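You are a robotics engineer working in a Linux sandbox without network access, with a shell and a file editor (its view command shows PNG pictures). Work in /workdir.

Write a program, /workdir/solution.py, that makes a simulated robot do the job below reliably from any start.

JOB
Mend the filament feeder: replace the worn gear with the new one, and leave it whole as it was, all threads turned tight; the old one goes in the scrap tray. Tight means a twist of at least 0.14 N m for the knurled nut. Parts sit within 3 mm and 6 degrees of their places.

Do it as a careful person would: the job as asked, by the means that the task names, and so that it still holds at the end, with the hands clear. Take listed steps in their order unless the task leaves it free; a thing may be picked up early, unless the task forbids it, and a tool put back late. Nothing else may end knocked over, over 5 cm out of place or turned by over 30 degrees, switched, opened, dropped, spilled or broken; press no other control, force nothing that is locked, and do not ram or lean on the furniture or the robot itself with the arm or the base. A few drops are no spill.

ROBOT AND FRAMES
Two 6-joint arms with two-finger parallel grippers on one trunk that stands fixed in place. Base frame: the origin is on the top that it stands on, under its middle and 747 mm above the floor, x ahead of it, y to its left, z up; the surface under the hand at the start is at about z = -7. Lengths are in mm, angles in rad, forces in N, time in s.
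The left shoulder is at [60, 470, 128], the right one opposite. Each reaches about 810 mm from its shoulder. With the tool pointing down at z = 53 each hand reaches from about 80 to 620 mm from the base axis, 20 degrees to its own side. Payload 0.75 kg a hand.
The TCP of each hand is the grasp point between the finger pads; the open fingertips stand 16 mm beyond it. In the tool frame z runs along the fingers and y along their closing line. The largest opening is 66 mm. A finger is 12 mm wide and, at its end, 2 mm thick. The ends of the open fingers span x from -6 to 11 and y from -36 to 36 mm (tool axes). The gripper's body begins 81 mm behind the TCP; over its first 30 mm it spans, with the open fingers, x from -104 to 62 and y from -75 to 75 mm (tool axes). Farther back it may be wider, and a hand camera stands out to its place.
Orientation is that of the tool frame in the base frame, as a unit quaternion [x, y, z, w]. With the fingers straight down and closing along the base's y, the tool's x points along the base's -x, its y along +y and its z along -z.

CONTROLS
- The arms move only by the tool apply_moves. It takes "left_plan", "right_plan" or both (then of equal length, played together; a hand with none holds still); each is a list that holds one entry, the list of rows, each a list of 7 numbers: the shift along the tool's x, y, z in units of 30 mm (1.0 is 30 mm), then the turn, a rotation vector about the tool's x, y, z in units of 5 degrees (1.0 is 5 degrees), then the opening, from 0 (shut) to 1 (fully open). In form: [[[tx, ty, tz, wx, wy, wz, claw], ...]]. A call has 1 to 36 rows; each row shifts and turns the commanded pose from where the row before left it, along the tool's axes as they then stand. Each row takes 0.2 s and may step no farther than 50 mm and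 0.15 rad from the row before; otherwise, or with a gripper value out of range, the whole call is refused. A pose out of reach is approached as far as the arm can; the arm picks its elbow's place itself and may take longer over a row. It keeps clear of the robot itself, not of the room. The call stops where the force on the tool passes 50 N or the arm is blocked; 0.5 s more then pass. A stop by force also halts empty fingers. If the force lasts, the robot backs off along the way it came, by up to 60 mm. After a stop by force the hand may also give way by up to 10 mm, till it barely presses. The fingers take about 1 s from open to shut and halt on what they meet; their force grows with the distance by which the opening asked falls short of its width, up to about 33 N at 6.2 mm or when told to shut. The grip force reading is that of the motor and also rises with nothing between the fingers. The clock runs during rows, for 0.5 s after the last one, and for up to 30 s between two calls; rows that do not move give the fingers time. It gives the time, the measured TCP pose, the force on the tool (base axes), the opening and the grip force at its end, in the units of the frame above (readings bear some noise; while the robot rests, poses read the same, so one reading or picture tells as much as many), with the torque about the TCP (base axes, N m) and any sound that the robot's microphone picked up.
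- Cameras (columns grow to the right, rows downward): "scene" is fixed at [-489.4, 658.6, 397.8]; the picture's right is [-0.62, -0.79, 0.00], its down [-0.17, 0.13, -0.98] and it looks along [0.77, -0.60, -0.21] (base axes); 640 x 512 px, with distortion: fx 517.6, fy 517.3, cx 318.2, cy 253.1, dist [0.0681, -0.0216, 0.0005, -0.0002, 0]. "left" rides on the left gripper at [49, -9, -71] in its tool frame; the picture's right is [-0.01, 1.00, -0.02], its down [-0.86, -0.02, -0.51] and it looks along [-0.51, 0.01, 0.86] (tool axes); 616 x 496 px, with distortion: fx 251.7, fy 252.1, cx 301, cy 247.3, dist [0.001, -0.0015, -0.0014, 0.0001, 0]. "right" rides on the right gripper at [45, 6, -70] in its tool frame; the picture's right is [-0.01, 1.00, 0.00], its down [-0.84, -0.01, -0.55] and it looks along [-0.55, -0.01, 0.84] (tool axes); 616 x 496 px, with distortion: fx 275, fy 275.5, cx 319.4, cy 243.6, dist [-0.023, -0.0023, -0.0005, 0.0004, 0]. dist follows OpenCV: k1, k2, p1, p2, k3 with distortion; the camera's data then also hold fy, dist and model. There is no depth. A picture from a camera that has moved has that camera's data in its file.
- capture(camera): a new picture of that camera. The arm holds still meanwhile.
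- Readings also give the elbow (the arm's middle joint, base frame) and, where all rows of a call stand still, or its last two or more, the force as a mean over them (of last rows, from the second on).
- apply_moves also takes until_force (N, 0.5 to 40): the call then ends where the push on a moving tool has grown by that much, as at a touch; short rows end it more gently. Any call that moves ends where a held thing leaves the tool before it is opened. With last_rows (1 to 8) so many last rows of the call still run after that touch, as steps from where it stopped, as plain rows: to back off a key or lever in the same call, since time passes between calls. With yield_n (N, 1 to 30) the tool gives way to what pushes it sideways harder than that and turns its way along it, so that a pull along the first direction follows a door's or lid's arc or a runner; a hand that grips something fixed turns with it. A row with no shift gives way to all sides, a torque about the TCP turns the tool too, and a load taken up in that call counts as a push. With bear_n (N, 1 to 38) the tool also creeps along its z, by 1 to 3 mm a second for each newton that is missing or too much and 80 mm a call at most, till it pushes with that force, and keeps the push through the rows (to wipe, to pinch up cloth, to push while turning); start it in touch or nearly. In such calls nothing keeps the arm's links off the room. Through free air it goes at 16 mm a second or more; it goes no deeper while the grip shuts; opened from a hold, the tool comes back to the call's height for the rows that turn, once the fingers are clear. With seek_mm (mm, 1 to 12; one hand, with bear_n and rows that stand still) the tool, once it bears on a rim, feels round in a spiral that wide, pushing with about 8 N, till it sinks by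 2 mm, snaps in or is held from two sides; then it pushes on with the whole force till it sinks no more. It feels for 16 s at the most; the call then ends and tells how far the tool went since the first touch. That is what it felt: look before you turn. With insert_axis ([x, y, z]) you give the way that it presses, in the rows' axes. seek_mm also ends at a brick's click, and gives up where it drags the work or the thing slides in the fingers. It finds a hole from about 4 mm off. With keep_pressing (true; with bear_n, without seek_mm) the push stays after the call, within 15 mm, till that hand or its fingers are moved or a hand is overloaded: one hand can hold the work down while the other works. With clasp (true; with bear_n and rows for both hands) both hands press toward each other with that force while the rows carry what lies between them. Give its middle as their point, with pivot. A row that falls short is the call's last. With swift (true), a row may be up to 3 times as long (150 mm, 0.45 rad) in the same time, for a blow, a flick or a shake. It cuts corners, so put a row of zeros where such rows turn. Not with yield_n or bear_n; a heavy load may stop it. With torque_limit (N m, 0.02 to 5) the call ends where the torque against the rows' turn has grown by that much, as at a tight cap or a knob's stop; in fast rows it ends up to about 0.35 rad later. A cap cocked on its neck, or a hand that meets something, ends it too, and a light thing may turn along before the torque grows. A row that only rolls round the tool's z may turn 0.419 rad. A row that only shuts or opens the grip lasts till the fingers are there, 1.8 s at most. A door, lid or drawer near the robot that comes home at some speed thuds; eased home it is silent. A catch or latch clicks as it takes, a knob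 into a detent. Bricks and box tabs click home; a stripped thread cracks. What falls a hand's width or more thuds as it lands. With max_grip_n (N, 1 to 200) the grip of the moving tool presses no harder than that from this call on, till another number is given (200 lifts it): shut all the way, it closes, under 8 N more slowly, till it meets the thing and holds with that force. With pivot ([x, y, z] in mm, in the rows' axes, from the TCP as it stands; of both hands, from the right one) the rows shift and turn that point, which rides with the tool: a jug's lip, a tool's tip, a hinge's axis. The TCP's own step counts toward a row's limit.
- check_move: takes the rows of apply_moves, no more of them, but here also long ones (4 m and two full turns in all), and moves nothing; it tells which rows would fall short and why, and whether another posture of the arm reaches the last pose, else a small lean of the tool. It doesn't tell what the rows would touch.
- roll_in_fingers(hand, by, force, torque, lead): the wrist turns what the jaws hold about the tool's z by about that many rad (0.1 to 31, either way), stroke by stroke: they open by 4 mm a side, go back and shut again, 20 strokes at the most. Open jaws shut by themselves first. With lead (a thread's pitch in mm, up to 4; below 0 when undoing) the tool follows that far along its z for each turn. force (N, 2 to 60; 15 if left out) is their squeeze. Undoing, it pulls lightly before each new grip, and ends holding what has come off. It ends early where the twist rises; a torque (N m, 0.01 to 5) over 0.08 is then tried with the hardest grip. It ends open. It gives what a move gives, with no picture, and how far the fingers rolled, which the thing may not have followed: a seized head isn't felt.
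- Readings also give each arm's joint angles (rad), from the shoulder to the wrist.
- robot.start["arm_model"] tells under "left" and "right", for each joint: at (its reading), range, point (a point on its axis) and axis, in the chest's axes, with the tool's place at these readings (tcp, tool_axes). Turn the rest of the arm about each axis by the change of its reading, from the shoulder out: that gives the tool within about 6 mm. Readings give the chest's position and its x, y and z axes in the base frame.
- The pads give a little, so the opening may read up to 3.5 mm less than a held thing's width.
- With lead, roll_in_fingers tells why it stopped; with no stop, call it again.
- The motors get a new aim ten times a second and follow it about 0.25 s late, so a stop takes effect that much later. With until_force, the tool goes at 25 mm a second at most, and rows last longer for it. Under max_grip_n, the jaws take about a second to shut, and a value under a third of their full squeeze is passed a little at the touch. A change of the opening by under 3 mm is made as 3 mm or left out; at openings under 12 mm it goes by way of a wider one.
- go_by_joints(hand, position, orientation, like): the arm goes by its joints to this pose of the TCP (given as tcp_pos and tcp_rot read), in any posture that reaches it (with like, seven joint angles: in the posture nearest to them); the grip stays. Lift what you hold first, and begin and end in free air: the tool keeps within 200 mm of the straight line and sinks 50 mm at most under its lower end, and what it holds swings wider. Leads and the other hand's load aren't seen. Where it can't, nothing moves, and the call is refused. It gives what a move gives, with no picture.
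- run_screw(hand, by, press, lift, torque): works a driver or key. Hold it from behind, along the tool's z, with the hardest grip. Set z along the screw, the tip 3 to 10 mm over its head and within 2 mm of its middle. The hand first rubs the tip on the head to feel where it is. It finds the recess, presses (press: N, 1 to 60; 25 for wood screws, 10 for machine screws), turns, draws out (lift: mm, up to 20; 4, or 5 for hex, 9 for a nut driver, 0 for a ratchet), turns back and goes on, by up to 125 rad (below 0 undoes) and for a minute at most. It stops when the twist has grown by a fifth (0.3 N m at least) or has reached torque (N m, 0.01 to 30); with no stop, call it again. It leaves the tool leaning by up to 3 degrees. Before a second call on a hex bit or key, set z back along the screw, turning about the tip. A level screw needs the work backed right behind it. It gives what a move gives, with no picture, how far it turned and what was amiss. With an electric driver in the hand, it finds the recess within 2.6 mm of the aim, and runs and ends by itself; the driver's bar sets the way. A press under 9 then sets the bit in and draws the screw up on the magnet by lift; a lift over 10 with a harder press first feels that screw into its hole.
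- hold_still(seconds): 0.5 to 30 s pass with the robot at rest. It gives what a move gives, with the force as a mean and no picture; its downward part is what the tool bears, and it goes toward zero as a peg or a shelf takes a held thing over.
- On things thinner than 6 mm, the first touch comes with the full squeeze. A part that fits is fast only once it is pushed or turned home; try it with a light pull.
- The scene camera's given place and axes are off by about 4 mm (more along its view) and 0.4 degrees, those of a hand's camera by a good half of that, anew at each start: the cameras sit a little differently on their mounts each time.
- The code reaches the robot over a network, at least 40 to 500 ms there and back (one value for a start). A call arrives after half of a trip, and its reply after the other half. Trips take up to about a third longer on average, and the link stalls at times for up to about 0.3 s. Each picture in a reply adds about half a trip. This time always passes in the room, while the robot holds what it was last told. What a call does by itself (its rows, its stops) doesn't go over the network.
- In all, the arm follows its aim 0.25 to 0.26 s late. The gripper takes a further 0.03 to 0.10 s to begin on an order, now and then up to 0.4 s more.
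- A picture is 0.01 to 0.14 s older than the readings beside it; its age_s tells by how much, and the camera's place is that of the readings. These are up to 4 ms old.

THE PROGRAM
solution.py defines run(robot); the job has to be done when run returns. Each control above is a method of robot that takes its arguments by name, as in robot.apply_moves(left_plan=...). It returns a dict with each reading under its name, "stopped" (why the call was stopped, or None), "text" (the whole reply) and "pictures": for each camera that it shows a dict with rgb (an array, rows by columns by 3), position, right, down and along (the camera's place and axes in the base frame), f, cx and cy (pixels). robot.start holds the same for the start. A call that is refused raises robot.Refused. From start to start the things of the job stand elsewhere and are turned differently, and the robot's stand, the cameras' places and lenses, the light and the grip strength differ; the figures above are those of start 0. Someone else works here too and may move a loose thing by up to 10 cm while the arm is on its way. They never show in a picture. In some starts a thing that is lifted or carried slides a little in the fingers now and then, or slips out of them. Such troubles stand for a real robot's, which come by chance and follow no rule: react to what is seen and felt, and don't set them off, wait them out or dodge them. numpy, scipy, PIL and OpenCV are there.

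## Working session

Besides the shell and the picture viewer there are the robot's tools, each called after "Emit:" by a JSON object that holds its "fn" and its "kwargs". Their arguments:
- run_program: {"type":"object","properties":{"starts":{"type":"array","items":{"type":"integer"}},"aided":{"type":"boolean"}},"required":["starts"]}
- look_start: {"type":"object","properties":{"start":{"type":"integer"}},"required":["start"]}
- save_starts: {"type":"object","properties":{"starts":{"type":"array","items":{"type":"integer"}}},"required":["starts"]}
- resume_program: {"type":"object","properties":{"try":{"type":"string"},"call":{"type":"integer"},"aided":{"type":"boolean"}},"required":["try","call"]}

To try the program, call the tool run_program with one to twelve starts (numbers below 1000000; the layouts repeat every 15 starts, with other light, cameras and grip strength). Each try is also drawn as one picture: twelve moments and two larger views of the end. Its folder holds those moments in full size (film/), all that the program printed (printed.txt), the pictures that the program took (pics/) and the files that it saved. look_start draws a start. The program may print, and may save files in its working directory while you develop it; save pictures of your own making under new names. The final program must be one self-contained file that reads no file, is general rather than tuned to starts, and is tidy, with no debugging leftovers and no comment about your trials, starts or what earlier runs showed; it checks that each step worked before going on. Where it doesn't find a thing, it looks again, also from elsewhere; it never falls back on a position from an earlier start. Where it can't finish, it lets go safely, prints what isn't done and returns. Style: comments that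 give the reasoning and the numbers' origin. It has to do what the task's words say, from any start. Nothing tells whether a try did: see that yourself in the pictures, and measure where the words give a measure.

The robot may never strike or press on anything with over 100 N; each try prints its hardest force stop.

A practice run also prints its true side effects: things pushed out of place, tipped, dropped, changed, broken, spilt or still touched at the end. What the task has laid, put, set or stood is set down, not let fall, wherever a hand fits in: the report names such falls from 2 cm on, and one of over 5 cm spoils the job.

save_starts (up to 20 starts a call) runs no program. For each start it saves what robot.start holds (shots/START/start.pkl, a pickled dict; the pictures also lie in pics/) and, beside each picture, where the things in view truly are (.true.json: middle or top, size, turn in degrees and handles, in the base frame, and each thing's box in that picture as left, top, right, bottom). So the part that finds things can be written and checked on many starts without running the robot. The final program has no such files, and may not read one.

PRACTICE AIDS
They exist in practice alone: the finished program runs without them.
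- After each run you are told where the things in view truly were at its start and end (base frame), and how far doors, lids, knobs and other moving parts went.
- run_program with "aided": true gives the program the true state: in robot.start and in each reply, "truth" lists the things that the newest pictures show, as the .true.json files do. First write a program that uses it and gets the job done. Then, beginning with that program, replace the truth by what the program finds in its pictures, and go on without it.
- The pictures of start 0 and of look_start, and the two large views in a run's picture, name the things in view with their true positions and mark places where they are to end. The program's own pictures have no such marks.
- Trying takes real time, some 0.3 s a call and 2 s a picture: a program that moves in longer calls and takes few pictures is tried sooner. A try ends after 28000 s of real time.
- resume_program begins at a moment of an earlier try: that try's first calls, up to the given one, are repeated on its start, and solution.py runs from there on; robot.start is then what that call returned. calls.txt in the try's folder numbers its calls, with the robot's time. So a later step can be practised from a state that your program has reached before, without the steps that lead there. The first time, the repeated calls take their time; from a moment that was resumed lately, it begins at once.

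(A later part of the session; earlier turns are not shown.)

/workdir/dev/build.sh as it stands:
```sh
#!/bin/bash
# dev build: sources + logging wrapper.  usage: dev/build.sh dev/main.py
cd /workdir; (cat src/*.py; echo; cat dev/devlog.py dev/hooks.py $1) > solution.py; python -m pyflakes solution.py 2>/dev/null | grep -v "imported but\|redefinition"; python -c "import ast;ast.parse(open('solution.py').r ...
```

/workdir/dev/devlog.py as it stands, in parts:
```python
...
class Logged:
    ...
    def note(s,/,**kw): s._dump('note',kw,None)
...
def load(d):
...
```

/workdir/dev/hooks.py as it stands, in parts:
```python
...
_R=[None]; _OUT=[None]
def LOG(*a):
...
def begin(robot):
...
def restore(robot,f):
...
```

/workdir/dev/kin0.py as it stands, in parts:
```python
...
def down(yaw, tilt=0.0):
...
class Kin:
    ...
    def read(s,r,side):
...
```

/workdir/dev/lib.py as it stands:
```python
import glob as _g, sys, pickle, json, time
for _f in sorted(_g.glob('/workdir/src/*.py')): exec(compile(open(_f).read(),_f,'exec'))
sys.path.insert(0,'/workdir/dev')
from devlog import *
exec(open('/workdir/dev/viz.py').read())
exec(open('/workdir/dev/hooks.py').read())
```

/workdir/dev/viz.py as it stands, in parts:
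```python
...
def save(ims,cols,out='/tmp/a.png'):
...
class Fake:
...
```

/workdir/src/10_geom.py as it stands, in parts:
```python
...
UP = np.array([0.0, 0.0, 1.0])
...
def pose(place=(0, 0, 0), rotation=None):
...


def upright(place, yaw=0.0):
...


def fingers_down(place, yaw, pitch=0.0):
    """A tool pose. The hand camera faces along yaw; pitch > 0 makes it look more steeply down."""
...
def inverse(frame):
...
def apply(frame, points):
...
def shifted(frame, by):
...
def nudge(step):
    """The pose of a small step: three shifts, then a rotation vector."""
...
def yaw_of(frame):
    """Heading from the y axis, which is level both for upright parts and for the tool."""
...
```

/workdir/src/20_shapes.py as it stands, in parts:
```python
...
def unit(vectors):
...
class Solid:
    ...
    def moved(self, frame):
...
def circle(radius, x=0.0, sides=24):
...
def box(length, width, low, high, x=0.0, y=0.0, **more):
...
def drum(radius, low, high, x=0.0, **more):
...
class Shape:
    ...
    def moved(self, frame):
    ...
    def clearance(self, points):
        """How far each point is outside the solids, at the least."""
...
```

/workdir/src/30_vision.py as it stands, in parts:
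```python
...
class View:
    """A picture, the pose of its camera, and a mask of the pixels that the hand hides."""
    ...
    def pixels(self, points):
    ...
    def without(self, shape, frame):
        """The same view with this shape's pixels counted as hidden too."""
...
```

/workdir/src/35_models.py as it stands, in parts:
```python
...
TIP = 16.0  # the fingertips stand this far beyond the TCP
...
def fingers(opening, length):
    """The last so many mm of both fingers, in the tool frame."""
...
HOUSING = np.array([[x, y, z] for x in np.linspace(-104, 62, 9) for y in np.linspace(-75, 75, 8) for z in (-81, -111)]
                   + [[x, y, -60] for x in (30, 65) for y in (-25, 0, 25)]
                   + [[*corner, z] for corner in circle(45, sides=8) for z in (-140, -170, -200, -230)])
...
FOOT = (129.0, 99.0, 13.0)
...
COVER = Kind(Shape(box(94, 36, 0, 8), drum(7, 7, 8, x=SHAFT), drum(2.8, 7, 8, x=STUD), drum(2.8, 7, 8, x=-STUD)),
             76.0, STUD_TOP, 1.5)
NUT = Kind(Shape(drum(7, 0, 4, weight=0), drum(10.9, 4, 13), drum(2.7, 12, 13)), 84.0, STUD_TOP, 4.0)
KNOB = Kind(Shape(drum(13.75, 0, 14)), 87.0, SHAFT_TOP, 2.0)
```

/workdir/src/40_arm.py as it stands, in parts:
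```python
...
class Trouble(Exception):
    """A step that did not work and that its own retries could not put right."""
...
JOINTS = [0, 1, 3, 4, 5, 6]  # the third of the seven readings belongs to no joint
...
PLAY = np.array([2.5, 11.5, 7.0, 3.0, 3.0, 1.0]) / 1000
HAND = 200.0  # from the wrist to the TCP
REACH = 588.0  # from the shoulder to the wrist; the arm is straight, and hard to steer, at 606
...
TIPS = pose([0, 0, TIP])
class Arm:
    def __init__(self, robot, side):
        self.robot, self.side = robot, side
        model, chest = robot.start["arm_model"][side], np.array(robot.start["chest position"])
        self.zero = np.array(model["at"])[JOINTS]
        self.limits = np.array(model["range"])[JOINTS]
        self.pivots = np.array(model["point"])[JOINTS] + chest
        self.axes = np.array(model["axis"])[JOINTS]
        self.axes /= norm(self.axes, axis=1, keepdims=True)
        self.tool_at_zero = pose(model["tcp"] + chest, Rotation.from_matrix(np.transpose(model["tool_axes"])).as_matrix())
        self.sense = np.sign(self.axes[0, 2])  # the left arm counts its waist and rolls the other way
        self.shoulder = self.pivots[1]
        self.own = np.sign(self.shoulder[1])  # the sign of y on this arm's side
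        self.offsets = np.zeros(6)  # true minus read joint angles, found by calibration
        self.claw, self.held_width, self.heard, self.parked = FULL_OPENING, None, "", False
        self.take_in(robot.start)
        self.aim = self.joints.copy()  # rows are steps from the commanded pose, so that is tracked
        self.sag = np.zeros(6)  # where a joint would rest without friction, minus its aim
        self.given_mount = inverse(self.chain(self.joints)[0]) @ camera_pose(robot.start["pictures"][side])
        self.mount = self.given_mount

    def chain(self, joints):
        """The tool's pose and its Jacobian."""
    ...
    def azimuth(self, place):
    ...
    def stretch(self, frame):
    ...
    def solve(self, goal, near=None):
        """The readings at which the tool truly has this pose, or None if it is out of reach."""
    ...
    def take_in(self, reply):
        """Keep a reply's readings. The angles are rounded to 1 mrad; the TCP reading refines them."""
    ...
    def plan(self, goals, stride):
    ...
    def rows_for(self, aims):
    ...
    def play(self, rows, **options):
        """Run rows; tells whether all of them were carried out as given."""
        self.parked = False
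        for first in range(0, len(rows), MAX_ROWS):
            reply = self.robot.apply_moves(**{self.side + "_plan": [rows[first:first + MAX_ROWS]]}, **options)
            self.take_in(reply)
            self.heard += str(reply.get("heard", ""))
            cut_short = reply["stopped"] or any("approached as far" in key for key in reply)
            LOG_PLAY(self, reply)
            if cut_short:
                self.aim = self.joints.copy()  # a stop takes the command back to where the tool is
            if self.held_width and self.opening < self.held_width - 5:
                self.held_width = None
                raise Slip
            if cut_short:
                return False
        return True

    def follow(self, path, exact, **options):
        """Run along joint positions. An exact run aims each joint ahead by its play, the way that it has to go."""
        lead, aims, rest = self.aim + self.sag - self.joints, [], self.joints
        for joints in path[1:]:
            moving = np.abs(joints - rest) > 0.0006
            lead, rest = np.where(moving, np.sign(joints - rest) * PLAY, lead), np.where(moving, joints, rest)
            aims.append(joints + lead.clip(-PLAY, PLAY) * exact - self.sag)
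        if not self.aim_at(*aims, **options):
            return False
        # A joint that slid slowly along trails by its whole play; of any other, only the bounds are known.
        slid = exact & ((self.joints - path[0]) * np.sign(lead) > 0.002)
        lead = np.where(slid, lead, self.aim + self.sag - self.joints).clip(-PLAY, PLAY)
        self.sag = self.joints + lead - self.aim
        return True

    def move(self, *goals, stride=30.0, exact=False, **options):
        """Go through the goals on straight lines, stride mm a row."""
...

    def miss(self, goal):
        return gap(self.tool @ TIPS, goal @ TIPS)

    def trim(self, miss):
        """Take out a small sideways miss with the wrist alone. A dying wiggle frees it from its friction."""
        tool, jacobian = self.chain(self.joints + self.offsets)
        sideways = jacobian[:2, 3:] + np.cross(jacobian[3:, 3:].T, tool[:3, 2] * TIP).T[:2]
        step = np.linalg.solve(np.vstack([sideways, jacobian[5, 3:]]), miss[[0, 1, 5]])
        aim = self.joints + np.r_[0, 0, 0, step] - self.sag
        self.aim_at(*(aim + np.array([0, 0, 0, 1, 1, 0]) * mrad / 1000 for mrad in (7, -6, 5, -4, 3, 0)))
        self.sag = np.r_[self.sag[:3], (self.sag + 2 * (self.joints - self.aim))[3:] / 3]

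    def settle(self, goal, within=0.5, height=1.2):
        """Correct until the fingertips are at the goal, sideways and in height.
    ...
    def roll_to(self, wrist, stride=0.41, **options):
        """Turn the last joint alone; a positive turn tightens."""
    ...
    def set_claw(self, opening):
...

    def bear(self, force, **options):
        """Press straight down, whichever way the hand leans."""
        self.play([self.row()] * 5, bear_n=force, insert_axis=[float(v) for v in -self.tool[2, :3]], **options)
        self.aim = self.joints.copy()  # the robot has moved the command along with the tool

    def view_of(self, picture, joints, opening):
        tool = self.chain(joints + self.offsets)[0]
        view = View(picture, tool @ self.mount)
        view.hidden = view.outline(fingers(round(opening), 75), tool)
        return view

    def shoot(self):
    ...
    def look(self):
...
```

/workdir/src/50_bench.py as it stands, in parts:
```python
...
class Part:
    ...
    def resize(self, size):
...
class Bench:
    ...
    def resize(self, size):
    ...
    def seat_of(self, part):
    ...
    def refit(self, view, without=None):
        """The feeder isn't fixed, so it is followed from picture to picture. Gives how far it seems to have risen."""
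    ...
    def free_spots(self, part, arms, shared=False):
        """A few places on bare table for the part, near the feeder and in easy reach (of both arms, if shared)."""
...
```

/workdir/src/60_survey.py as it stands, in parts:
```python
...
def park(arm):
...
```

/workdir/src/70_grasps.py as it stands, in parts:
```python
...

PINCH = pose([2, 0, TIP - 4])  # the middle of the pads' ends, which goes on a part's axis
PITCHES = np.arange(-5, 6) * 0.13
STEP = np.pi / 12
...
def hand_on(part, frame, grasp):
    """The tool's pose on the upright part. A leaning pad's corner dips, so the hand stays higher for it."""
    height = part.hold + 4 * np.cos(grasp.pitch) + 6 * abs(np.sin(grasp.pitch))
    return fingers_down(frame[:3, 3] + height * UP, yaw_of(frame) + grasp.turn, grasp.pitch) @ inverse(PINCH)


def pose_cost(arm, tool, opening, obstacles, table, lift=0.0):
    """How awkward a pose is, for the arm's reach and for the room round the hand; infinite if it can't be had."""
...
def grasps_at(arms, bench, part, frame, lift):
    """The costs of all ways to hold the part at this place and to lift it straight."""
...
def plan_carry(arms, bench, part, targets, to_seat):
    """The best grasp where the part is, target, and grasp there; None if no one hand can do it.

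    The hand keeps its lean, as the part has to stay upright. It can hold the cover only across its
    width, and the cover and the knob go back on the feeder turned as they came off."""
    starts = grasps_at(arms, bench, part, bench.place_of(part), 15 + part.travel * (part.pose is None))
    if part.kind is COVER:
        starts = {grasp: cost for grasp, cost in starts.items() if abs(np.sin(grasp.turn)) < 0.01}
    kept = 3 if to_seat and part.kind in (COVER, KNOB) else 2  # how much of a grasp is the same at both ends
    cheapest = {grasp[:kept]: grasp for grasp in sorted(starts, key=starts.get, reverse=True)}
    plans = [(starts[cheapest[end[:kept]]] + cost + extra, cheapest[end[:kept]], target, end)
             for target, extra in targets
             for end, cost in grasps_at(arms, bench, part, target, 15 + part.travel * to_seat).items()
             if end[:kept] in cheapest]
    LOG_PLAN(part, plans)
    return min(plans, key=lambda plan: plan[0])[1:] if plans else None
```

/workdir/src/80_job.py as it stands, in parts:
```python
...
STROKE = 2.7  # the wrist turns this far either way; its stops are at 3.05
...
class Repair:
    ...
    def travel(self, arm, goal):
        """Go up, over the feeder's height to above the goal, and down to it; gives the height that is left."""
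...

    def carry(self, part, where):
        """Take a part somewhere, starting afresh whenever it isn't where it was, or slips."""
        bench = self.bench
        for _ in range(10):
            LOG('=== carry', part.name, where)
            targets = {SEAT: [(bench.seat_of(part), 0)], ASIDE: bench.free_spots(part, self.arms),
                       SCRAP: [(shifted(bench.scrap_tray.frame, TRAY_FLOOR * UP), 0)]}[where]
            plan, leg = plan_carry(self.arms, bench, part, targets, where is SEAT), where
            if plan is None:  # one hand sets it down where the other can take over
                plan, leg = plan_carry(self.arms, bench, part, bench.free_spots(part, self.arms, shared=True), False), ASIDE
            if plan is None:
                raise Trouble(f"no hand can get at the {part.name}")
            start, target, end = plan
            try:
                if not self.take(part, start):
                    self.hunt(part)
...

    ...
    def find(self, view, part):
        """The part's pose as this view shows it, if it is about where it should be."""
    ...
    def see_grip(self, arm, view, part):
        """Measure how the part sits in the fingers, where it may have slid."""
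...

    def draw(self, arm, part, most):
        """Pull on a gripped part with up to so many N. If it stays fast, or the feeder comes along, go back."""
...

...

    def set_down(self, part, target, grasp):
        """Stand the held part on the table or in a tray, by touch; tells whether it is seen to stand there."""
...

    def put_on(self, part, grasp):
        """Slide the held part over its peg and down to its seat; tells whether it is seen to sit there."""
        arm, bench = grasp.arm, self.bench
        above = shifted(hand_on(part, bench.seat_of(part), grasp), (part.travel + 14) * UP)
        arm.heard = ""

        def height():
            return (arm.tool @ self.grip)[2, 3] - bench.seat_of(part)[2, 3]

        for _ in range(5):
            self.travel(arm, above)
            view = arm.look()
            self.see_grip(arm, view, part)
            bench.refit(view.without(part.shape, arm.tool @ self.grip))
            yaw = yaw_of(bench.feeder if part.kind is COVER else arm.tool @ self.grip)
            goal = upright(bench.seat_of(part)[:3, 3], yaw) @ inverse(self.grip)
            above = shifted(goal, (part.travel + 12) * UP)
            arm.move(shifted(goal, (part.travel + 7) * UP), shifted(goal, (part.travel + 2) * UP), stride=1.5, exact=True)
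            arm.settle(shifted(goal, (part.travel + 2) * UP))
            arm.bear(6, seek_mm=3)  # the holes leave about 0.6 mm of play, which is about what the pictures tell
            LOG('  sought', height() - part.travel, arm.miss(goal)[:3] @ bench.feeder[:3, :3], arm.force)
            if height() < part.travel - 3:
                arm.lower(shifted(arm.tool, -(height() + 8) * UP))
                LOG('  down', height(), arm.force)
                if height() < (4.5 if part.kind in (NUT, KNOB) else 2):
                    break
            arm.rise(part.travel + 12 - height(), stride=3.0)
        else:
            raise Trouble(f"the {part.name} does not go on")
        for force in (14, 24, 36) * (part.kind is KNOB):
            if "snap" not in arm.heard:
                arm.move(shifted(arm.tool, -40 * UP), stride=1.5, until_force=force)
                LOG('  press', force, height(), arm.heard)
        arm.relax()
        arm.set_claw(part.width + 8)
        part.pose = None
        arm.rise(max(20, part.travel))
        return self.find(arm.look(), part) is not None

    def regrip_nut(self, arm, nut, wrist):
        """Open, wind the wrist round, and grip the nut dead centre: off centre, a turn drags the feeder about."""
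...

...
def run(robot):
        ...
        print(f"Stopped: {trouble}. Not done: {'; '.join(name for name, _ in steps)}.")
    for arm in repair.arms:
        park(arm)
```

View /tmp/a.png

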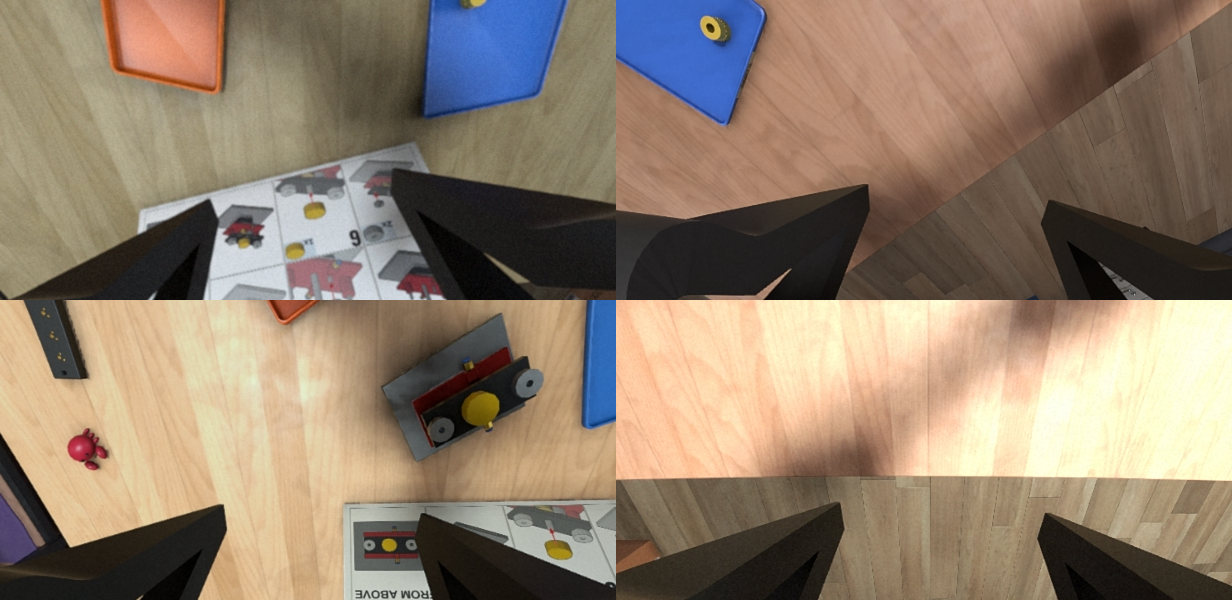

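```bash
cd /workdir && cat > dev/lead.py <<'E'
exec(open('/workdir/dev/lib.py').read())
KP=np.array([43,265,227,10,37,10.4])
for run,side in(('020_start0','right'),('020_start12','right'),('020_start14','left')):
    L=load('runs/'+run); a=Arm(Fake(L[0]['r']),side); cmd=None; X=[];Y=[];R=[]
    for e in L[1:]:
        if e['name']!='apply_moves' or side+'_plan' not in e['kw']: continue
        r=e['r']; a.take_in(r); tool,J=a.chain(a.joints)
        w=np.r_[np.array(r[side+'_ft_force'])/1000,r[side+'_wrist_torque']]; est=-J.T@w/KP
        if r['stopped'] or 'bear_n' in e['kw']:
            cmd=tool if r['stopped'] and 'now the measured' in r['stopped'] else None
            R.append(np.r_[cmd is not None,est*1000]); continue
        if e['n']<8 and cmd is None: cmd=a.chain(np.array(L[0]['r'][side+'_joint angles'])[JOINTS])[0]
        if cmd is None: continue
        for row in e['kw'][side+'_plan'][0]: cmd=cmd@nudge(np.array(row[:6])*([30]*3+[np.radians(5)]*3))
        q=a.solve(cmd,a.joints)
        if q is not None: X.append(est*1000); Y.append((q-a.joints)*1000)
    X,Y,R=np.array(X),np.array(Y),np.array(R); print(run,len(X),'lead sd',Y.std(0),'\n  resid mean',(Y-X).mean(0),'sd',(Y-X).std(0),'step sd',np.diff(Y-X,axis=0).std(0)/1.41)
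    for k in(0,1): print('  after stop',k,R[R[:,0]==k,1:].mean(0),R[R[:,0]==k,1:].std(0))
E
python dev/lead.py
```

```text
020_start0 102 lead sd [ 2.82  8.7   9.96  7.03  5.48 27.37] 
  resid mean [ 0.11 -6.41  1.36 -0.73 -2.55 16.01] sd [ 5.78  7.88  8.96 16.78 17.16 20.64] step sd [ 5.32  6.38  4.43 11.51 17.46  4.16]
  after stop 0 [ 1.13  3.7   2.61  1.6  -2.48 -0.99] [11.96  4.62  6.83 25.18 15.61  2.98]
  after stop 1 [-0.51  2.33  1.   -1.4  -4.38 -4.02] [ 5.22  3.59  4.7  19.98  7.13  8.3 ]
020_start12 27 lead sd [3.88 9.58 8.9  5.68 5.69 6.86] 
  resid mean [-2.71  0.39 -2.85  0.8   7.08 -0.77] sd [ 7.19  8.98  6.13 11.47 26.97  7.04] step sd [ 6.22  9.36  5.58 10.76 30.07  4.65]
  after stop 0 [ 3.7   1.48 -0.31  5.9  -5.27 -1.24] [10.91  6.    5.92 21.03 16.9   2.6 ]
  after stop 1 [-0.16  1.08 -0.6   1.19 -4.51 -2.14] [ 5.68  5.11  4.37 13.64  4.89  3.77]
020_start14 41 lead sd [ 3.7  14.32 12.13  4.27  7.16  5.44] 
  resid mean [-4.97 -6.92 -8.7  17.33  3.08 -7.39] sd [ 6.57  9.31  5.78 12.75 21.2   6.38] step sd [ 5.62  7.83  5.01 11.6  20.59  4.64]
  after stop 0 [ 8.53  6.88  6.14 14.53  6.14  1.04] [2.81 0.21 0.07 0.45 0.13 3.64]
  after stop 1 [nan nan nan nan nan nan] [nan nan nan nan nan nan]/workdir/dev/lead.py:18: RuntimeWarning: Mean of empty slice.
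  for k in(0,1): print('  after stop',k,R[R[:,0]==k,1:].mean(0),R[R[:,0]==k,1:].std(0))
numpy/_core/_methods.py:136: RuntimeWarning: invalid value encountered in divide
  ret = um.true_divide(
numpy/_core/_methods.py:222: RuntimeWarning: Degrees of freedom <= 0 for slice
  ret = _var(a, axis=axis, dtype=dtype, out=out, ddof=ddof,
numpy/_core/_methods.py:180: RuntimeWarning: invalid value encountered in divide
  arrmean = um.true_divide(arrmean, div, out=arrmean,
numpy/_core/_methods.py:211: RuntimeWarning: invalid value encountered in divide
  ret = um.true_divide(
```

```bash
cd /workdir && python - <<'E'
import re
p='src/40_arm.py'; s=open(p).read()
def rep(a,b,cnt=1):
    global s
    assert s.count(a)>=1,a
    s=s.replace(a,b)
rep('''HAND = 200.0''','''SAG = np.array([0, 5, -2, 0, 5, 0]) / 1000  # where the joints come to rest, beyond their command
STIFFNESS = np.array([43, 265, 227, 10, 37, 10.4]) * 1000  # N mm for each rad of lead, measured by pressing on the table
HAND = 200.0''')
rep('''        self.aim = self.joints.copy()  # rows are steps from the commanded pose, so that is tracked
        self.sag = np.zeros(6)  # where a joint would rest without friction, minus its aim
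''','''        # Rows are steps from the last command. The aim is where that would take the joints if nothing held them.
        self.aim = self.joints.copy()
''')
rep("self.aim = self.joints.copy()  # a stop takes","self.aim = self.joints + SAG  # a stop takes")
a=s.index('    def follow('); b=s.index('    def miss(')
s=s[:a]+'''    def move(self, *goals, stride=30.0, exact=False, blockable=False, **options):
        """Go through the goals on straight lines, stride mm a row; tells whether no stop cut that short.

        An exact move aims each joint ahead by its play, the way that it has to go."""
        path = self.plan(goals, stride)
        lead, aims, rest = self.aim - self.joints, [], self.joints
        for joints in path[1:]:
            moving = np.abs(joints - rest) > 0.0006
            lead, rest = np.where(moving, np.sign(joints - rest) * PLAY, lead), np.where(moving, joints, rest)
            aims.append(joints + lead.clip(-PLAY, PLAY) * exact)
        if not self.aim_at(*aims, **options):
            return False
        if not blockable or abs(self.miss(goals[-1])[2]) < 2:
            # In free air, a joint that slid slowly along trails by its whole play, and any other by no more.
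            slid = exact & ((self.joints - path[0]) * np.sign(lead) > 0.002)
            self.aim = self.joints + np.where(slid, lead, self.aim - self.joints).clip(-PLAY, PLAY)
        return True

    def rise(self, by, stride=5.0, **options):
        self.move(shifted(self.tool, by * UP), stride=stride, exact=True, **options)

    def lower(self, goal, force=9.0):
        """Go down to the goal, or until something is in the way; gives the height that is left.

        The joints' friction alone can stop a move, so a stop counts only if a second go gets no farther."""
        if self.tool[2, 3] - goal[2, 3] > 26:
            self.move(shifted(goal, 18 * UP), stride=5.0, exact=True, until_force=force + 3)
        for _ in range(6):
            before = self.tool[2, 3]
            if self.move(goal, stride=2.0, exact=True, blockable=True, until_force=force) or before - self.tool[2, 3] < 1.5:
                break
        return self.tool[2, 3] - goal[2, 3]

    def lead_for(self, force):
        """How far the aim has to lead for the fingertips to press with this force, friction included."""
        tool, jacobian = self.chain(self.joints + self.offsets)
        lead = jacobian.T @ np.r_[force, np.cross(tool[:3, 2] * TIP, force)] / STIFFNESS
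        return lead + (3 * lead).clip(-PLAY, PLAY)

    def press(self, force):
        """Press or pull on something fixed. A command that just lay beyond it would also drag it sideways."""
        self.aim_at(*np.linspace(self.aim, self.joints + self.lead_for(force), 5)[1:])

    def aim_at(self, *aims, **options):
        rows, self.aim = self.rows_for(list(aims)), aims[-1]
        return self.play(rows, **options)

    def relax(self):
        """Aim each joint at the middle of its play: the arm then neither presses nor creeps when it is shaken."""
        self.aim_at(self.joints)

'''+s[b:]
rep("step] - self.sag","step]")
rep("        self.sag = np.r_[self.sag[:3], (self.sag + 2 * (self.joints - self.aim))[3:] / 3]\n","        self.aim = np.r_[self.aim[:3], (self.aim + 2 * self.joints)[3:] / 3]\n")
a=s.index('    def bear('); b=s.index('    def view_of(')
s=s[:a]+'''    def seek(self):
        """Feel round for a hole, pressing straight down whichever way the hand leans."""
        if self.play([self.row()] * 5, bear_n=6, seek_mm=3, insert_axis=[float(v) for v in -self.tool[2, :3]]):
            self.aim = self.joints + self.lead_for(-8 * UP)  # it found none, and still presses
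            self.relax()

'''+s[b:]
open(p,'w').write(s)

p='src/70_grasps.py'; s=open(p).read()
rep('''PINCH = pose([2, 0, TIP - 4])  # the middle of the pads' ends, which goes on a part's axis
''','''PINCH = pose([2, 0, TIP - 4])  # the middle of the pads' ends
''')
rep('''    return fingers_down(frame[:3, 3] + height * UP, yaw_of(frame) + grasp.turn, grasp.pitch) @ inverse(PINCH)''',
'''    pinch = pose([0, 0, TIP - 4]) if part.kind is NUT else PINCH  # a nut goes on the wrist's axis, to be turned
    return fingers_down(frame[:3, 3] + height * UP, yaw_of(frame) + grasp.turn, grasp.pitch) @ inverse(pinch)''')
rep('''    kept = 3 if''','''    if part.kind is NUT and (to_seat or part.pose is None):
        starts = {grasp: cost for grasp, cost in starts.items() if grasp.pitch == 0}
    kept = 3 if''')
open(p,'w').write(s)

p='src/80_job.py'; s=open(p).read()
a=s.index('    def draw('); b=s.index('    def set_down(')
s=s[:a]+'''    def draw(self, arm, part, forces=()):
        """Lift a gripped part a little, then pull with each force in turn; tells whether it came loose.

        If it stays fast, or the feeder comes along, the hand goes back."""
        start, feeder = arm.tool, self.bench.feeder
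        arm.rise(5, stride=2.0, blockable=True)
        for force in forces:
            if arm.tool[2, 3] - start[2, 3] < 3:
                arm.press(force * UP)
                LOG('    pull', force, arm.tool[:3, 3] - start[:3, 3], arm.force)
        risen = arm.tool[2, 3] - start[2, 3]
        LOG('  draw', part.name, risen, arm.force, arm.heard)
        if risen >= 3:
            along = self.bench.refit(arm.look().without(part.shape, arm.tool @ self.grip), part)
            LOG('  along', along)
            if along is not None and along < risen / 2:
                return True
            self.bench.feeder = feeder
            arm.move(start, stride=1.5, exact=True, blockable=True)
        arm.relax()
        return False

    def pull_off(self, arm, part):
        """A push fit can hold up to 20 N, more than the feeder's 12 N weight; the other hand then holds that down."""
        if self.draw(arm, part, (6, 8)):
            return
        helper = next(other for other in self.arms if other is not arm)
        way_in = self.way_to_hold(helper, arm)
        helper.claw = 0
        helper.move(*way_in[:2], stride=25.0)
        try:
            helper.move(way_in[2], stride=4.0, exact=True)
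            helper.settle(way_in[2], within=1.5, height=2.0)
            left = helper.lower(way_in[3])
            LOG('  touch', left, apply(inverse(self.bench.feeder), (helper.tool @ TIPS)[:3, 3]))
            for force in (10, 20, 20):
                helper.press(-force * UP)
            LOG('  holding', apply(inverse(self.bench.feeder), (helper.tool @ TIPS)[:3, 3]), helper.force)
            came = self.draw(arm, part, range(10, 30, 2))
        finally:
            helper.press(0 * UP)
            helper.move(*way_in[2::-1], stride=10.0, exact=True)
            park(helper)
        if not came:
            raise Trouble(f"the {part.name} does not come off")

    def way_to_hold(self, arm, other):
        """Poses that bring the shut fingertips down on the feeder, slanting in under the other hand.

        They press on its plate or its foot, near the middle: held at an edge, it would just tip."""
        bench = self.bench
        other_hand = Shape(box(166, 150, -115, -81, x=-21), box(38, 50, -81, -58, x=49), drum(45, -240, -115))
        obstacles, poses = bench.obstacles(None) + (other_hand + fingers(round(other.opening), 97)).moved(other.tool), []
        for (x, y, z), side in itertools.product(((22, 20, 54), (-31, 20, 54), (15, 32, 13), (36, 0, 13), (-34, 0, 13)), (1, -1)):
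            tips = apply(bench.feeder, bench.size * np.array([x, side * y, z])) + 8 * UP
            for swing, lean, roll in itertools.product(np.arange(-5, 6) * 0.25, (0.7, 0.85, 1.0, 1.15), (-1.57, 0, 1.57)):
                tool = fingers_down(tips, arm.azimuth(tips) + swing, -lean) @ upright([0, 0, -TIP], roll)
                off_middle = max(abs(x) / FOOT[0], y / FOOT[1])
                poses.append((pose_cost(arm, tool, 0, obstacles, bench.table) + lean + swing ** 2 + 10 * off_middle, tool))
        cost, tool = min(poses, key=lambda entry: entry[0])
        LOG('  hold', cost, apply(inverse(bench.feeder), (tool @ TIPS)[:3, 3]), tool[:3, 2], tool[:3, 0], arm.solve(tool))
        if not np.isfinite(cost):
            raise Trouble("there is no room to hold the feeder down")
        back = -unit(tool[:3, 2] * [1, 1, 0])
        return [shifted(tool, out * back + up * UP) for out, up in ((130, 110), (45, 10), (0, 2), (0, -14))]

'''+s[b:]
a=s.index('    def put_on('); b=s.index('    def regrip_nut(')
s=s[:a]+'''    def put_on(self, part, grasp):
        """Put the held part on its seat; tells whether it is seen to sit there. Failing that, it is set down again."""
        arm, bench = grasp.arm, self.bench
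        if part.kind is NUT:  # the wrist is wound back for a whole stroke
            grasp = grasp._replace(turn=arm.azimuth(bench.seat_of(part)[:3, 3]) + 2.5 - yaw_of(bench.feeder))
        for _ in range(4):
            if self.slide_on(part, grasp) and self.make_fast(arm, part):
                arm.relax()
                arm.set_claw(part.width + 8)
                part.pose = None
                arm.rise(max(20, part.travel))
                return self.find(arm.look(), part) is not None
            arm.rise(part.travel + 12 - self.height_held(arm, part), stride=3.0)
        self.set_aside(part, grasp)
        return False

    def set_aside(self, part, grasp):
        ends = [(cost + extra, target, end) for target, extra in self.bench.free_spots(part, [grasp.arm])
                for end, cost in grasps_at([grasp.arm], self.bench, part, target, 15).items() if end.pitch == grasp.pitch]
        if not ends:
            raise Trouble(f"there is no room to set the {part.name} down")
        self.set_down(part, *min(ends, key=lambda end: end[0])[1:])

    def height_held(self, arm, part):
        return (arm.tool @ self.grip)[2, 3] - self.bench.seat_of(part)[2, 3]

    def slide_on(self, part, grasp):
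        """Lower the held part over its peg; tells whether it went down."""
        arm, bench = grasp.arm, self.bench
        self.travel(arm, shifted(hand_on(part, bench.seat_of(part), grasp), (part.travel + 14) * UP))
        view = arm.look()
        self.see_grip(arm, view, part)
        bench.refit(view.without(part.shape, arm.tool @ self.grip))
        yaw = yaw_of(bench.feeder if part.kind in (COVER, KNOB) else arm.tool @ self.grip)
        goal = upright(bench.seat_of(part)[:3, 3], yaw) @ inverse(self.grip)
        arm.heard = ""
        arm.move(shifted(goal, (part.travel + 7) * UP), shifted(goal, (part.travel + 2) * UP), stride=1.5, exact=True)
        arm.settle(shifted(goal, (part.travel + 2) * UP), within=0.4)
        arm.lower(shifted(goal, (part.travel - 6) * UP), force=7.0)
        touch = self.height_held(arm, part)
        LOG('  touch', touch - part.travel, arm.miss(goal)[:3] @ bench.feeder[:3, :3], arm.force)
        if touch > part.travel - 1.5:  # the holes leave about 0.6 mm of play, which is about what the pictures tell
            arm.seek()
            LOG('  sought', self.height_held(arm, part) - part.travel, arm.miss(goal)[:3] @ bench.feeder[:3, :3], arm.force)
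            if self.height_held(arm, part) > touch - 2:
                return False
        if part.kind is NUT:  # it rests on its thread
            return True
        arm.lower(shifted(arm.tool, -(self.height_held(arm, part) + 8) * UP))
        LOG('  down', self.height_held(arm, part), arm.force)
        return self.height_held(arm, part) < (4.5 if part.kind is KNOB else 3)

    def make_fast(self, arm, part):
        """Start a nut on its thread, or press the knob home; tells whether it then holds."""
        if part.kind is NUT:
            arm.press(-2 * UP)
            arm.roll_to(STROKE)
            arm.relax()
            return not self.draw(arm, part)
        if part.kind is KNOB:
            for force in range(8, 41, 4):
                if "snap" not in arm.heard:
                    arm.press(-force * UP)
                    LOG('  press', force, self.height_held(arm, part), arm.force, arm.heard)
            arm.press(0 * UP)
            return "snap" in arm.heard or not self.draw(arm, part)
        return True

'''+s[b:]
rep('''    for arm in repair.arms:
        park(arm)''','''    for arm in repair.arms:
        repair.let_go(arm)
        park(arm)''')
rep('''    def carry(self''','''    def let_go(self, arm):
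        """Open the fingers, once whatever they hold rests on something."""
        if arm.held_width:
            arm.lower(shifted(arm.tool, (self.bench.table + TIP - arm.tool[2, 3]) * UP))
            arm.relax()
        if arm.claw == 0 and not arm.parked:
            arm.set_claw(arm.opening + 12)

    def carry(self''')
open(p,'w').write(s)
E
cat > dev/hold1.py <<'E'
exec(open('/workdir/dev/lib.py').read())
_OUT[0]=sys.stdout; _R[0]=type('R',(),{'n':0})
for r in (0,5,12,14):
    rp,_=restore(None,f'020_start{r}/'+sorted(_g.glob(f'runs/020_start{r}/ck4*.pkl'),key=len)[0].split('/')[-1]); b=rp.bench
    for part in (b.knob,b.worn):
        if part is b.worn:
            for p in (b.knob,b.cover,*b.nuts): p.pose=pose([900,0,0])
        g,t,e=plan_carry(rp.arms,b,part,b.free_spots(part,rp.arms),False); a=g.arm; a.joints=a.solve(hand_on(part,b.seat_of(part),g)); a.opening=26
        h=[x for x in rp.arms if x is not a][0]; t=time.time()
        try: w=rp.way_to_hold(h,a); P=np.array(h.plan(w,10)); print('  dt',round(time.time()-t,1),'max step',np.abs(np.diff(P,axis=0)).max(0),'end',P[-1])
        except Trouble as x: print(x)
E
python dev/hold1.py
```

```text
0   plan 0.06 right 0.0 135 75 [ 290.   -140.     -9.72] t 80.6
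0   hold 8.29 [14.7  31.36 20.74] [-0.65 -0.38 -0.66] [-0.51  0.86 -0.  ] [ 1.07  0.83  1.17  0.89  1.28 -0.4 ]
  dt 1.9 max step [0.02 0.05 0.05 0.08 0.04 0.06] end [ 1.07  0.86  1.17  0.9   1.26 -0.42]
0   plan 0.2 right 0.0 180 60 [ 290.   -140.     -9.72] t 80.6
0   hold 11.95 [14.7  31.36 20.74] [-0.72 -0.43 -0.54] [-0.51  0.86 -0.  ] [ 1.04  0.88  1.17  1.04  1.33 -0.51]
  dt 2.0 max step [0.02 0.05 0.04 0.08 0.04 0.05] end [ 1.04  0.91  1.17  1.05  1.32 -0.53]
0   plan 0.02 right 0.0 15 60 [ 270.   -125.     -4.12] t 92.3
0   hold 12.68 [ 14.67 -31.29  20.71] [-0.66 -0.35 -0.66] [-0.47  0.88 -0.  ] [ 1.12  0.87  1.09  0.84  1.32 -0.23]
  dt 1.8 max step [0.02 0.06 0.09 0.02 0.03 0.02] end [ 1.12  0.9   1.09  0.85  1.3  -0.25]
0   plan 0.67 right 0.0 15 60 [ 270.   -125.     -4.12] t 92.3
0   hold 12.79 [ 14.67 -31.29  20.71] [-0.74 -0.4  -0.54] [-0.47  0.88 -0.  ] [ 1.09  0.92  1.1   0.99  1.37 -0.33]
  dt 2.0 max step [0.02 0.06 0.09 0.02 0.03 0.02] end [ 1.09  0.94  1.09  1.    1.36 -0.35]
0   plan 0.02 right 0.0 165 30 [ 385.   -240.     -3.99] t 103.1
0   hold 6.13 [-28.69 -18.51  57.97] [ 0.74 -0.54 -0.41] [ 0.59  0.81 -0.  ] [ 1.35  0.57  1.74 -1.85  0.71  0.69]
  dt 1.8 max step [0.03 0.03 0.05 0.11 0.04 0.08] end [ 1.35  0.61  1.74 -1.89  0.72  0.74]
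0   plan 0.16 right 0.0 180 30 [ 385.   -240.     -3.99] t 103.1
0   hold 8.76 [ 13.88 -29.61  20.03] [ 0.76 -0.36 -0.54] [ 0.43  0.9  -0.  ] [ 1.44  0.78  1.37 -1.31  0.86  0.3 ]
  dt 1.2 max step [0.04 0.02 0.03 0.07 0.04 0.04] end [ 1.44  0.81  1.37 -1.33  0.86  0.34]
0   plan 0.02 left 0.0 195 300 [265.   130.     0.13] t 81.3
0   hold 9.18 [ 13.97 -29.8   20.1 ] [-0.61  0.58 -0.54] [-0.69 -0.72 -0.  ] [ 1.05  0.7   1.54  1.2   1.07 -0.49]
  dt 1.9 max step [0.05 0.03 0.01 0.07 0.02 0.04] end [ 1.05  0.73  1.54  1.22  1.06 -0.52]
0   plan 0.15 left 0.0 180 300 [265.   130.     0.13] t 81.3
0   hold 11.77 [ 13.97 -29.8   20.1 ] [-0.61  0.58 -0.54] [-0.69 -0.72 -0.  ] [ 1.05  0.7   1.54  1.2   1.07 -0.49]
  dt 1.7 max step [0.05 0.03 0.01 0.07 0.02 0.04] end [ 1.05  0.73  1.54  1.22  1.06 -0.52]
```

```bash
cd /workdir && ls runs/020_start14/film runs/020_start5/film && python - <<'E'
import cv2,numpy as np,glob
f=sorted(glob.glob('runs/020_start5/film/*'))
ims=[cv2.imread(x) for x in f]; print([i.shape for i in ims])
a=cv2.imread('start0/pics/000_scene.png')
cv2.imwrite('/tmp/a.png',np.hstack([cv2.resize(i,(640,480)) for i in (ims[9],ims[10])]))
E
```

```text
runs/020_start14/film:
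00_0s.png
01_28s.png
02_55s.png
03_81s.png
04_112s.png
05_143s.png
06_189s.png
07_238s.png
08_296s.png
09_368s.png
10_457s.png
11_546s.png

runs/020_start5/film:
00_0s.png
01_12s.png
02_31s.png
03_54s.png
04_69s.png
05_85s.png
06_97s.png
07_110s.png
08_122s.png
09_145s.png
10_164s.png
11_178s.png
[(400, 640, 3), (400, 640, 3), (400, 640, 3), (400, 640, 3), (400, 640, 3), (400, 640, 3), (400, 640, 3), (400, 640, 3), (400, 640, 3), (400, 640, 3), (400, 640, 3), (400, 640, 3)]
```

View /tmp/a.png

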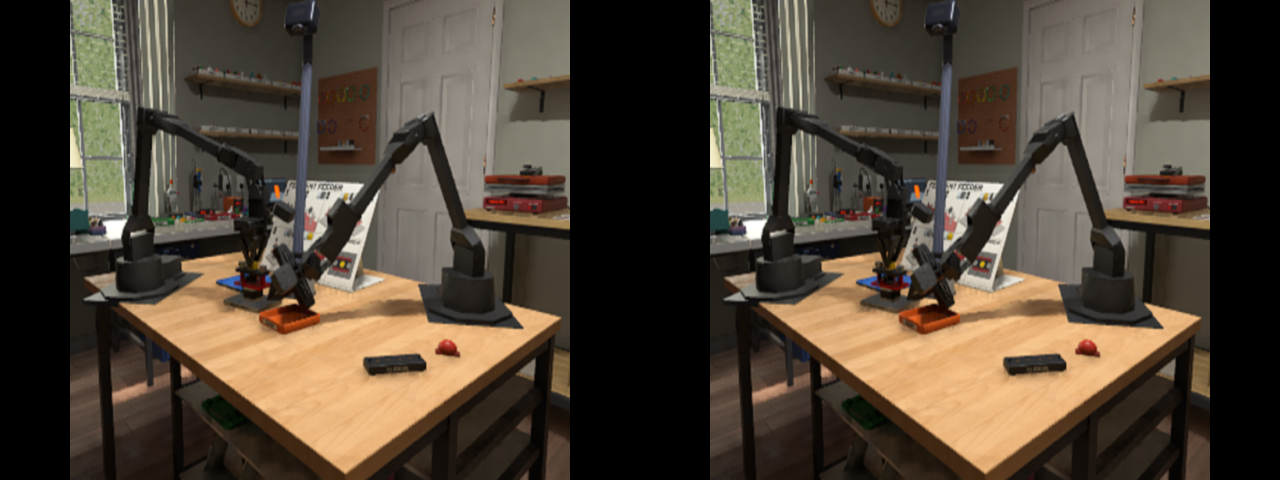

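```bash
cd /workdir && cat > dev/hold2.py <<'E'
exec(open('/workdir/dev/lib.py').read())
for r in (0,5,12,14):
    rp,_=restore(None,f'020_start{r}/'+sorted(_g.glob(f'runs/020_start{r}/ck4*.pkl'),key=len)[0].split('/')[-1]); bench=b=rp.bench; part=b.knob
    g,t,e=plan_carry(rp.arms,b,part,b.free_spots(part,rp.arms),False); other=a=g.arm; a.joints=a.solve(hand_on(part,b.seat_of(part),g)); a.opening=26
    arm=[x for x in rp.arms if x is not a][0]
    oh=(Shape(box(166, 150, -115, -81, x=-21), box(38, 50, -81, -58, x=49), drum(45, -240, -115))+fingers(26,97)).moved(a.tool); ob=b.obstacles(None); R=[]
    for (x,y,z),side in itertools.product(((22,20,54),(-31,20,54),(40,20,54),(-40,20,54),(38,0,97),(-38,0,97),(21,13,84),(-19,13,84)),(1,-1)):
        tips = apply(bench.feeder, bench.size * np.array([x, side * y, z])) + 8 * UP
        for swing, lean, roll in itertools.product((0,), (0.85,1.0, 1.15,1.3,1.45), (-1.57, 0, 1.57)):
            tool = fingers_down(tips, arm.azimuth(tips) + swing, -lean) @ upright([0, 0, -TIP], roll); H=apply(tool,HOUSING); F=apply(tool,fingers(0,75).points)
            c=[oh.clearance(H).min(),ob.clearance(H).min(),H[:,2].min()-b.table,4*oh.clearance(F).min(),4*ob.clearance(F).min()]
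            R.append((min(c),x,side*y,z,lean,roll,np.round(c),round(arm.stretch(tool)),arm.solve(tool)))
    print('start',r)
    for z in (54,84,97):
        for x in sorted([q for q in R if q[3]==z],key=lambda q:-q[0])[:1]: print('  ',*x[1:])
E
python dev/hold2.py
```

```text
start 0
   -31 20 54 1.3 -1.57 [ 25.   4.  15. 158.   7.] 325 [ 1.43  0.44  2.19 -0.02 -0.79  1.5 ]
   -19 13 84 1.45 -1.57 [ 8.  7. 28. 69.  2.] 332 [ 1.43  0.46  2.16 -0.02 -0.93  1.5 ]
   -38 0 97 1.15 -1.57 [-7. -1. 74. 68. 28.] 347 [ 1.47  0.27  2.1  -0.02 -0.38  1.51]
start 5
   40 -20 54 1.45 -1.57 [ 33.  -2.  -2. 127.  -1.] 337 [ 1.4   0.54  2.16 -0.05 -0.98  1.62]
   21 -13 84 1.45 -1.57 [ 4.  8. 27. 28. -7.] 345 [ 1.43  0.47  2.12 -0.05 -0.87  1.62]
   38 0 97 1.45 0 [-4. -3. 47. 92. -2.] 324 [ 1.43  0.39  2.21 -0.05 -0.88  0.05]
start 12
   -40 -20 54 1.15 -1.57 [  7.  18.  29. 113.  15.] 393 [ 1.12  0.48  1.92 -0.01 -0.38  1.57]
   -19 -13 84 1.45 -1.57 [ 7. 13. 23. 20.  8.] 395 [ 1.13  0.57  1.91 -0.01 -0.76  1.57]
   -38 0 97 1.45 1.57 [-1. 22. 35. 90. 16.] 390 [ 1.1   0.53  1.94 -0.01 -0.75 -1.57]
start 14
   -40 -20 54 1.15 1.57 [  6.   8.  29. 174.  11.] 300 [ 1.4   0.28  2.31 -0.02 -0.57  1.57]
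   -19 13 84 1.3 1.57 [-5. -8. 40. 37. -7.] 310 [ 1.46  0.31  2.27 -0.02 -0.71  1.57]
   -38 0 97 1.45 1.57 [ 8.  8. 36. 98. 16.] 285 [ 1.44  0.33  2.36 -0.02 -0.98  1.57]
```

```bash
cd /workdir && cat > dev/t_hand.py <<'E'
def run(robot):
    robot=begin(robot); L,R=[Arm(robot,s) for s in('left','right')]
    for a in (L,R): park(a)
    R.move(fingers_down([300,-40,250],np.pi/2,-1.25))
    for yaw,claw in((-1.57,66),(0,66),(0,0),(-1.57,0),(-3.14,0),(-4.2,26)):
        L.claw=claw; L.move(fingers_down([300,130,230],yaw)); L.play([L.row()]*4)
        p=R.shoot(); robot.note(tool=L.tool,camera=R.tool@R.mount)
    for a in (L,R): park(a)
E
dev/build.sh dev/t_hand.py
```

```text
(no output)
```

Emit:
{"fn": "run_program", "kwargs": {"starts": [1], "aided": true}}

```text
start 1: the program crashed; ended at 35 s after 18 calls; force stops 0; side effects: none; picture: runs/021_start1/film.png
truly, at the start (base frame, mm): feeder body middle [138.0, 52.0, 40.0], turned 109.0 degrees; idler bearing middle [144.0, 34.0, 51.0], turned 109.0 degrees; new gear middle [249.0, -97.0, 6.0], turned -110.0 degrees; feeder cover middle [138.0, 52.0, 71.0], turned 109.0 degrees; knurled nut middle [150.0, 16.0, 82.0], turned 109.0 degrees; knurled nut middle [126.0, 88.0, 82.0], turned -62.0 degrees; feed knob middle [137.0, 54.0, 85.0], turned 109.0 degrees; worn gear middle [137.0, 54.0, 55.0], turned 109.0 degrees; scrap tray top [22.0, 236.0, -4.0], turned 122.0 degrees; parts tray middle [242.0, -154.0, -3.0], turned 144.0 degrees; scrap tray middle [22.0, 236.0, 2.0], turned 122.0 degrees
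truly, at the end (base frame, mm): feeder body middle [138.0, 52.0, 40.0], turned 109.0 degrees; idler bearing middle [144.0, 34.0, 51.0], turned 109.0 degrees; new gear middle [249.0, -97.0, 6.0], turned -110.0 degrees; feeder cover middle [138.0, 52.0, 71.0], turned 109.0 degrees; knurled nut middle [150.0, 16.0, 82.0], turned 109.0 degrees; knurled nut middle [126.0, 88.0, 82.0], turned -62.0 degrees; feed knob middle [137.0, 54.0, 85.0], turned 109.0 degrees; worn gear middle [137.0, 54.0, 55.0], turned 109.0 degrees; scrap tray top [22.0, 236.0, -4.0], turned 122.0 degrees; parts tray middle [242.0, -154.0, -3.0], turned 144.0 degrees; scrap tray middle [22.0, 236.0, 2.0], turned 122.0 degrees
Traceback (most recent call last):
  File "solution.py", line 1494, in run
    L.claw=claw; L.move(fingers_down([300,130,230],yaw)); L.play([L.row()]*4)
                 ~~~~~~^^^^^^^^^^^^^^^^^^^^^^^^^^^^^^^^^
  File "solution.py", line 559, in move
    path = self.plan(goals, stride)
  File "solution.py", line 521, in plan
    raise Trouble(f"the {self.side} arm can't reach {np.round(frame[:3, 3])}")
<run_path>.Trouble: the left arm can't reach [300. 130. 230.]
```

```bash
cd /workdir && cat > /tmp/h.py <<'E'
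exec(open('/workdir/dev/lib.py').read())
L=load('runs/021_start1'); ims=[]
for e,n in zip(L,L[1:]):
    if e['name']=='capture':
        v=View(e['r']['pictures']['right'],n['kw']['camera']); T=n['kw']['tool']; im=(255*(v.rgb/255.)**.55).astype(np.uint8).copy()
        eye=apply(inverse(T),v.camera[:3,3]); ax=0 if abs(eye[1])>abs(eye[0]) else 1
        for u in range(-100,101,25):
            for z in (16,-50,-81,-111,-150,-200):
                p=np.zeros(3); p[ax]=u; p[2]=z; q=v.pixels(apply(T,p)); cv2.circle(im,tuple(int(x) for x in q),2,(0,255,0) if u>=0 else (255,0,0),-1)
        cv2.putText(im,'xy'[ax],(110,20),0,.8,(255,0,0),2); ims.append(im[:360,100:520])
save(ims[:5],3)
E
python /tmp/h.py
```

```text
(no output)
```

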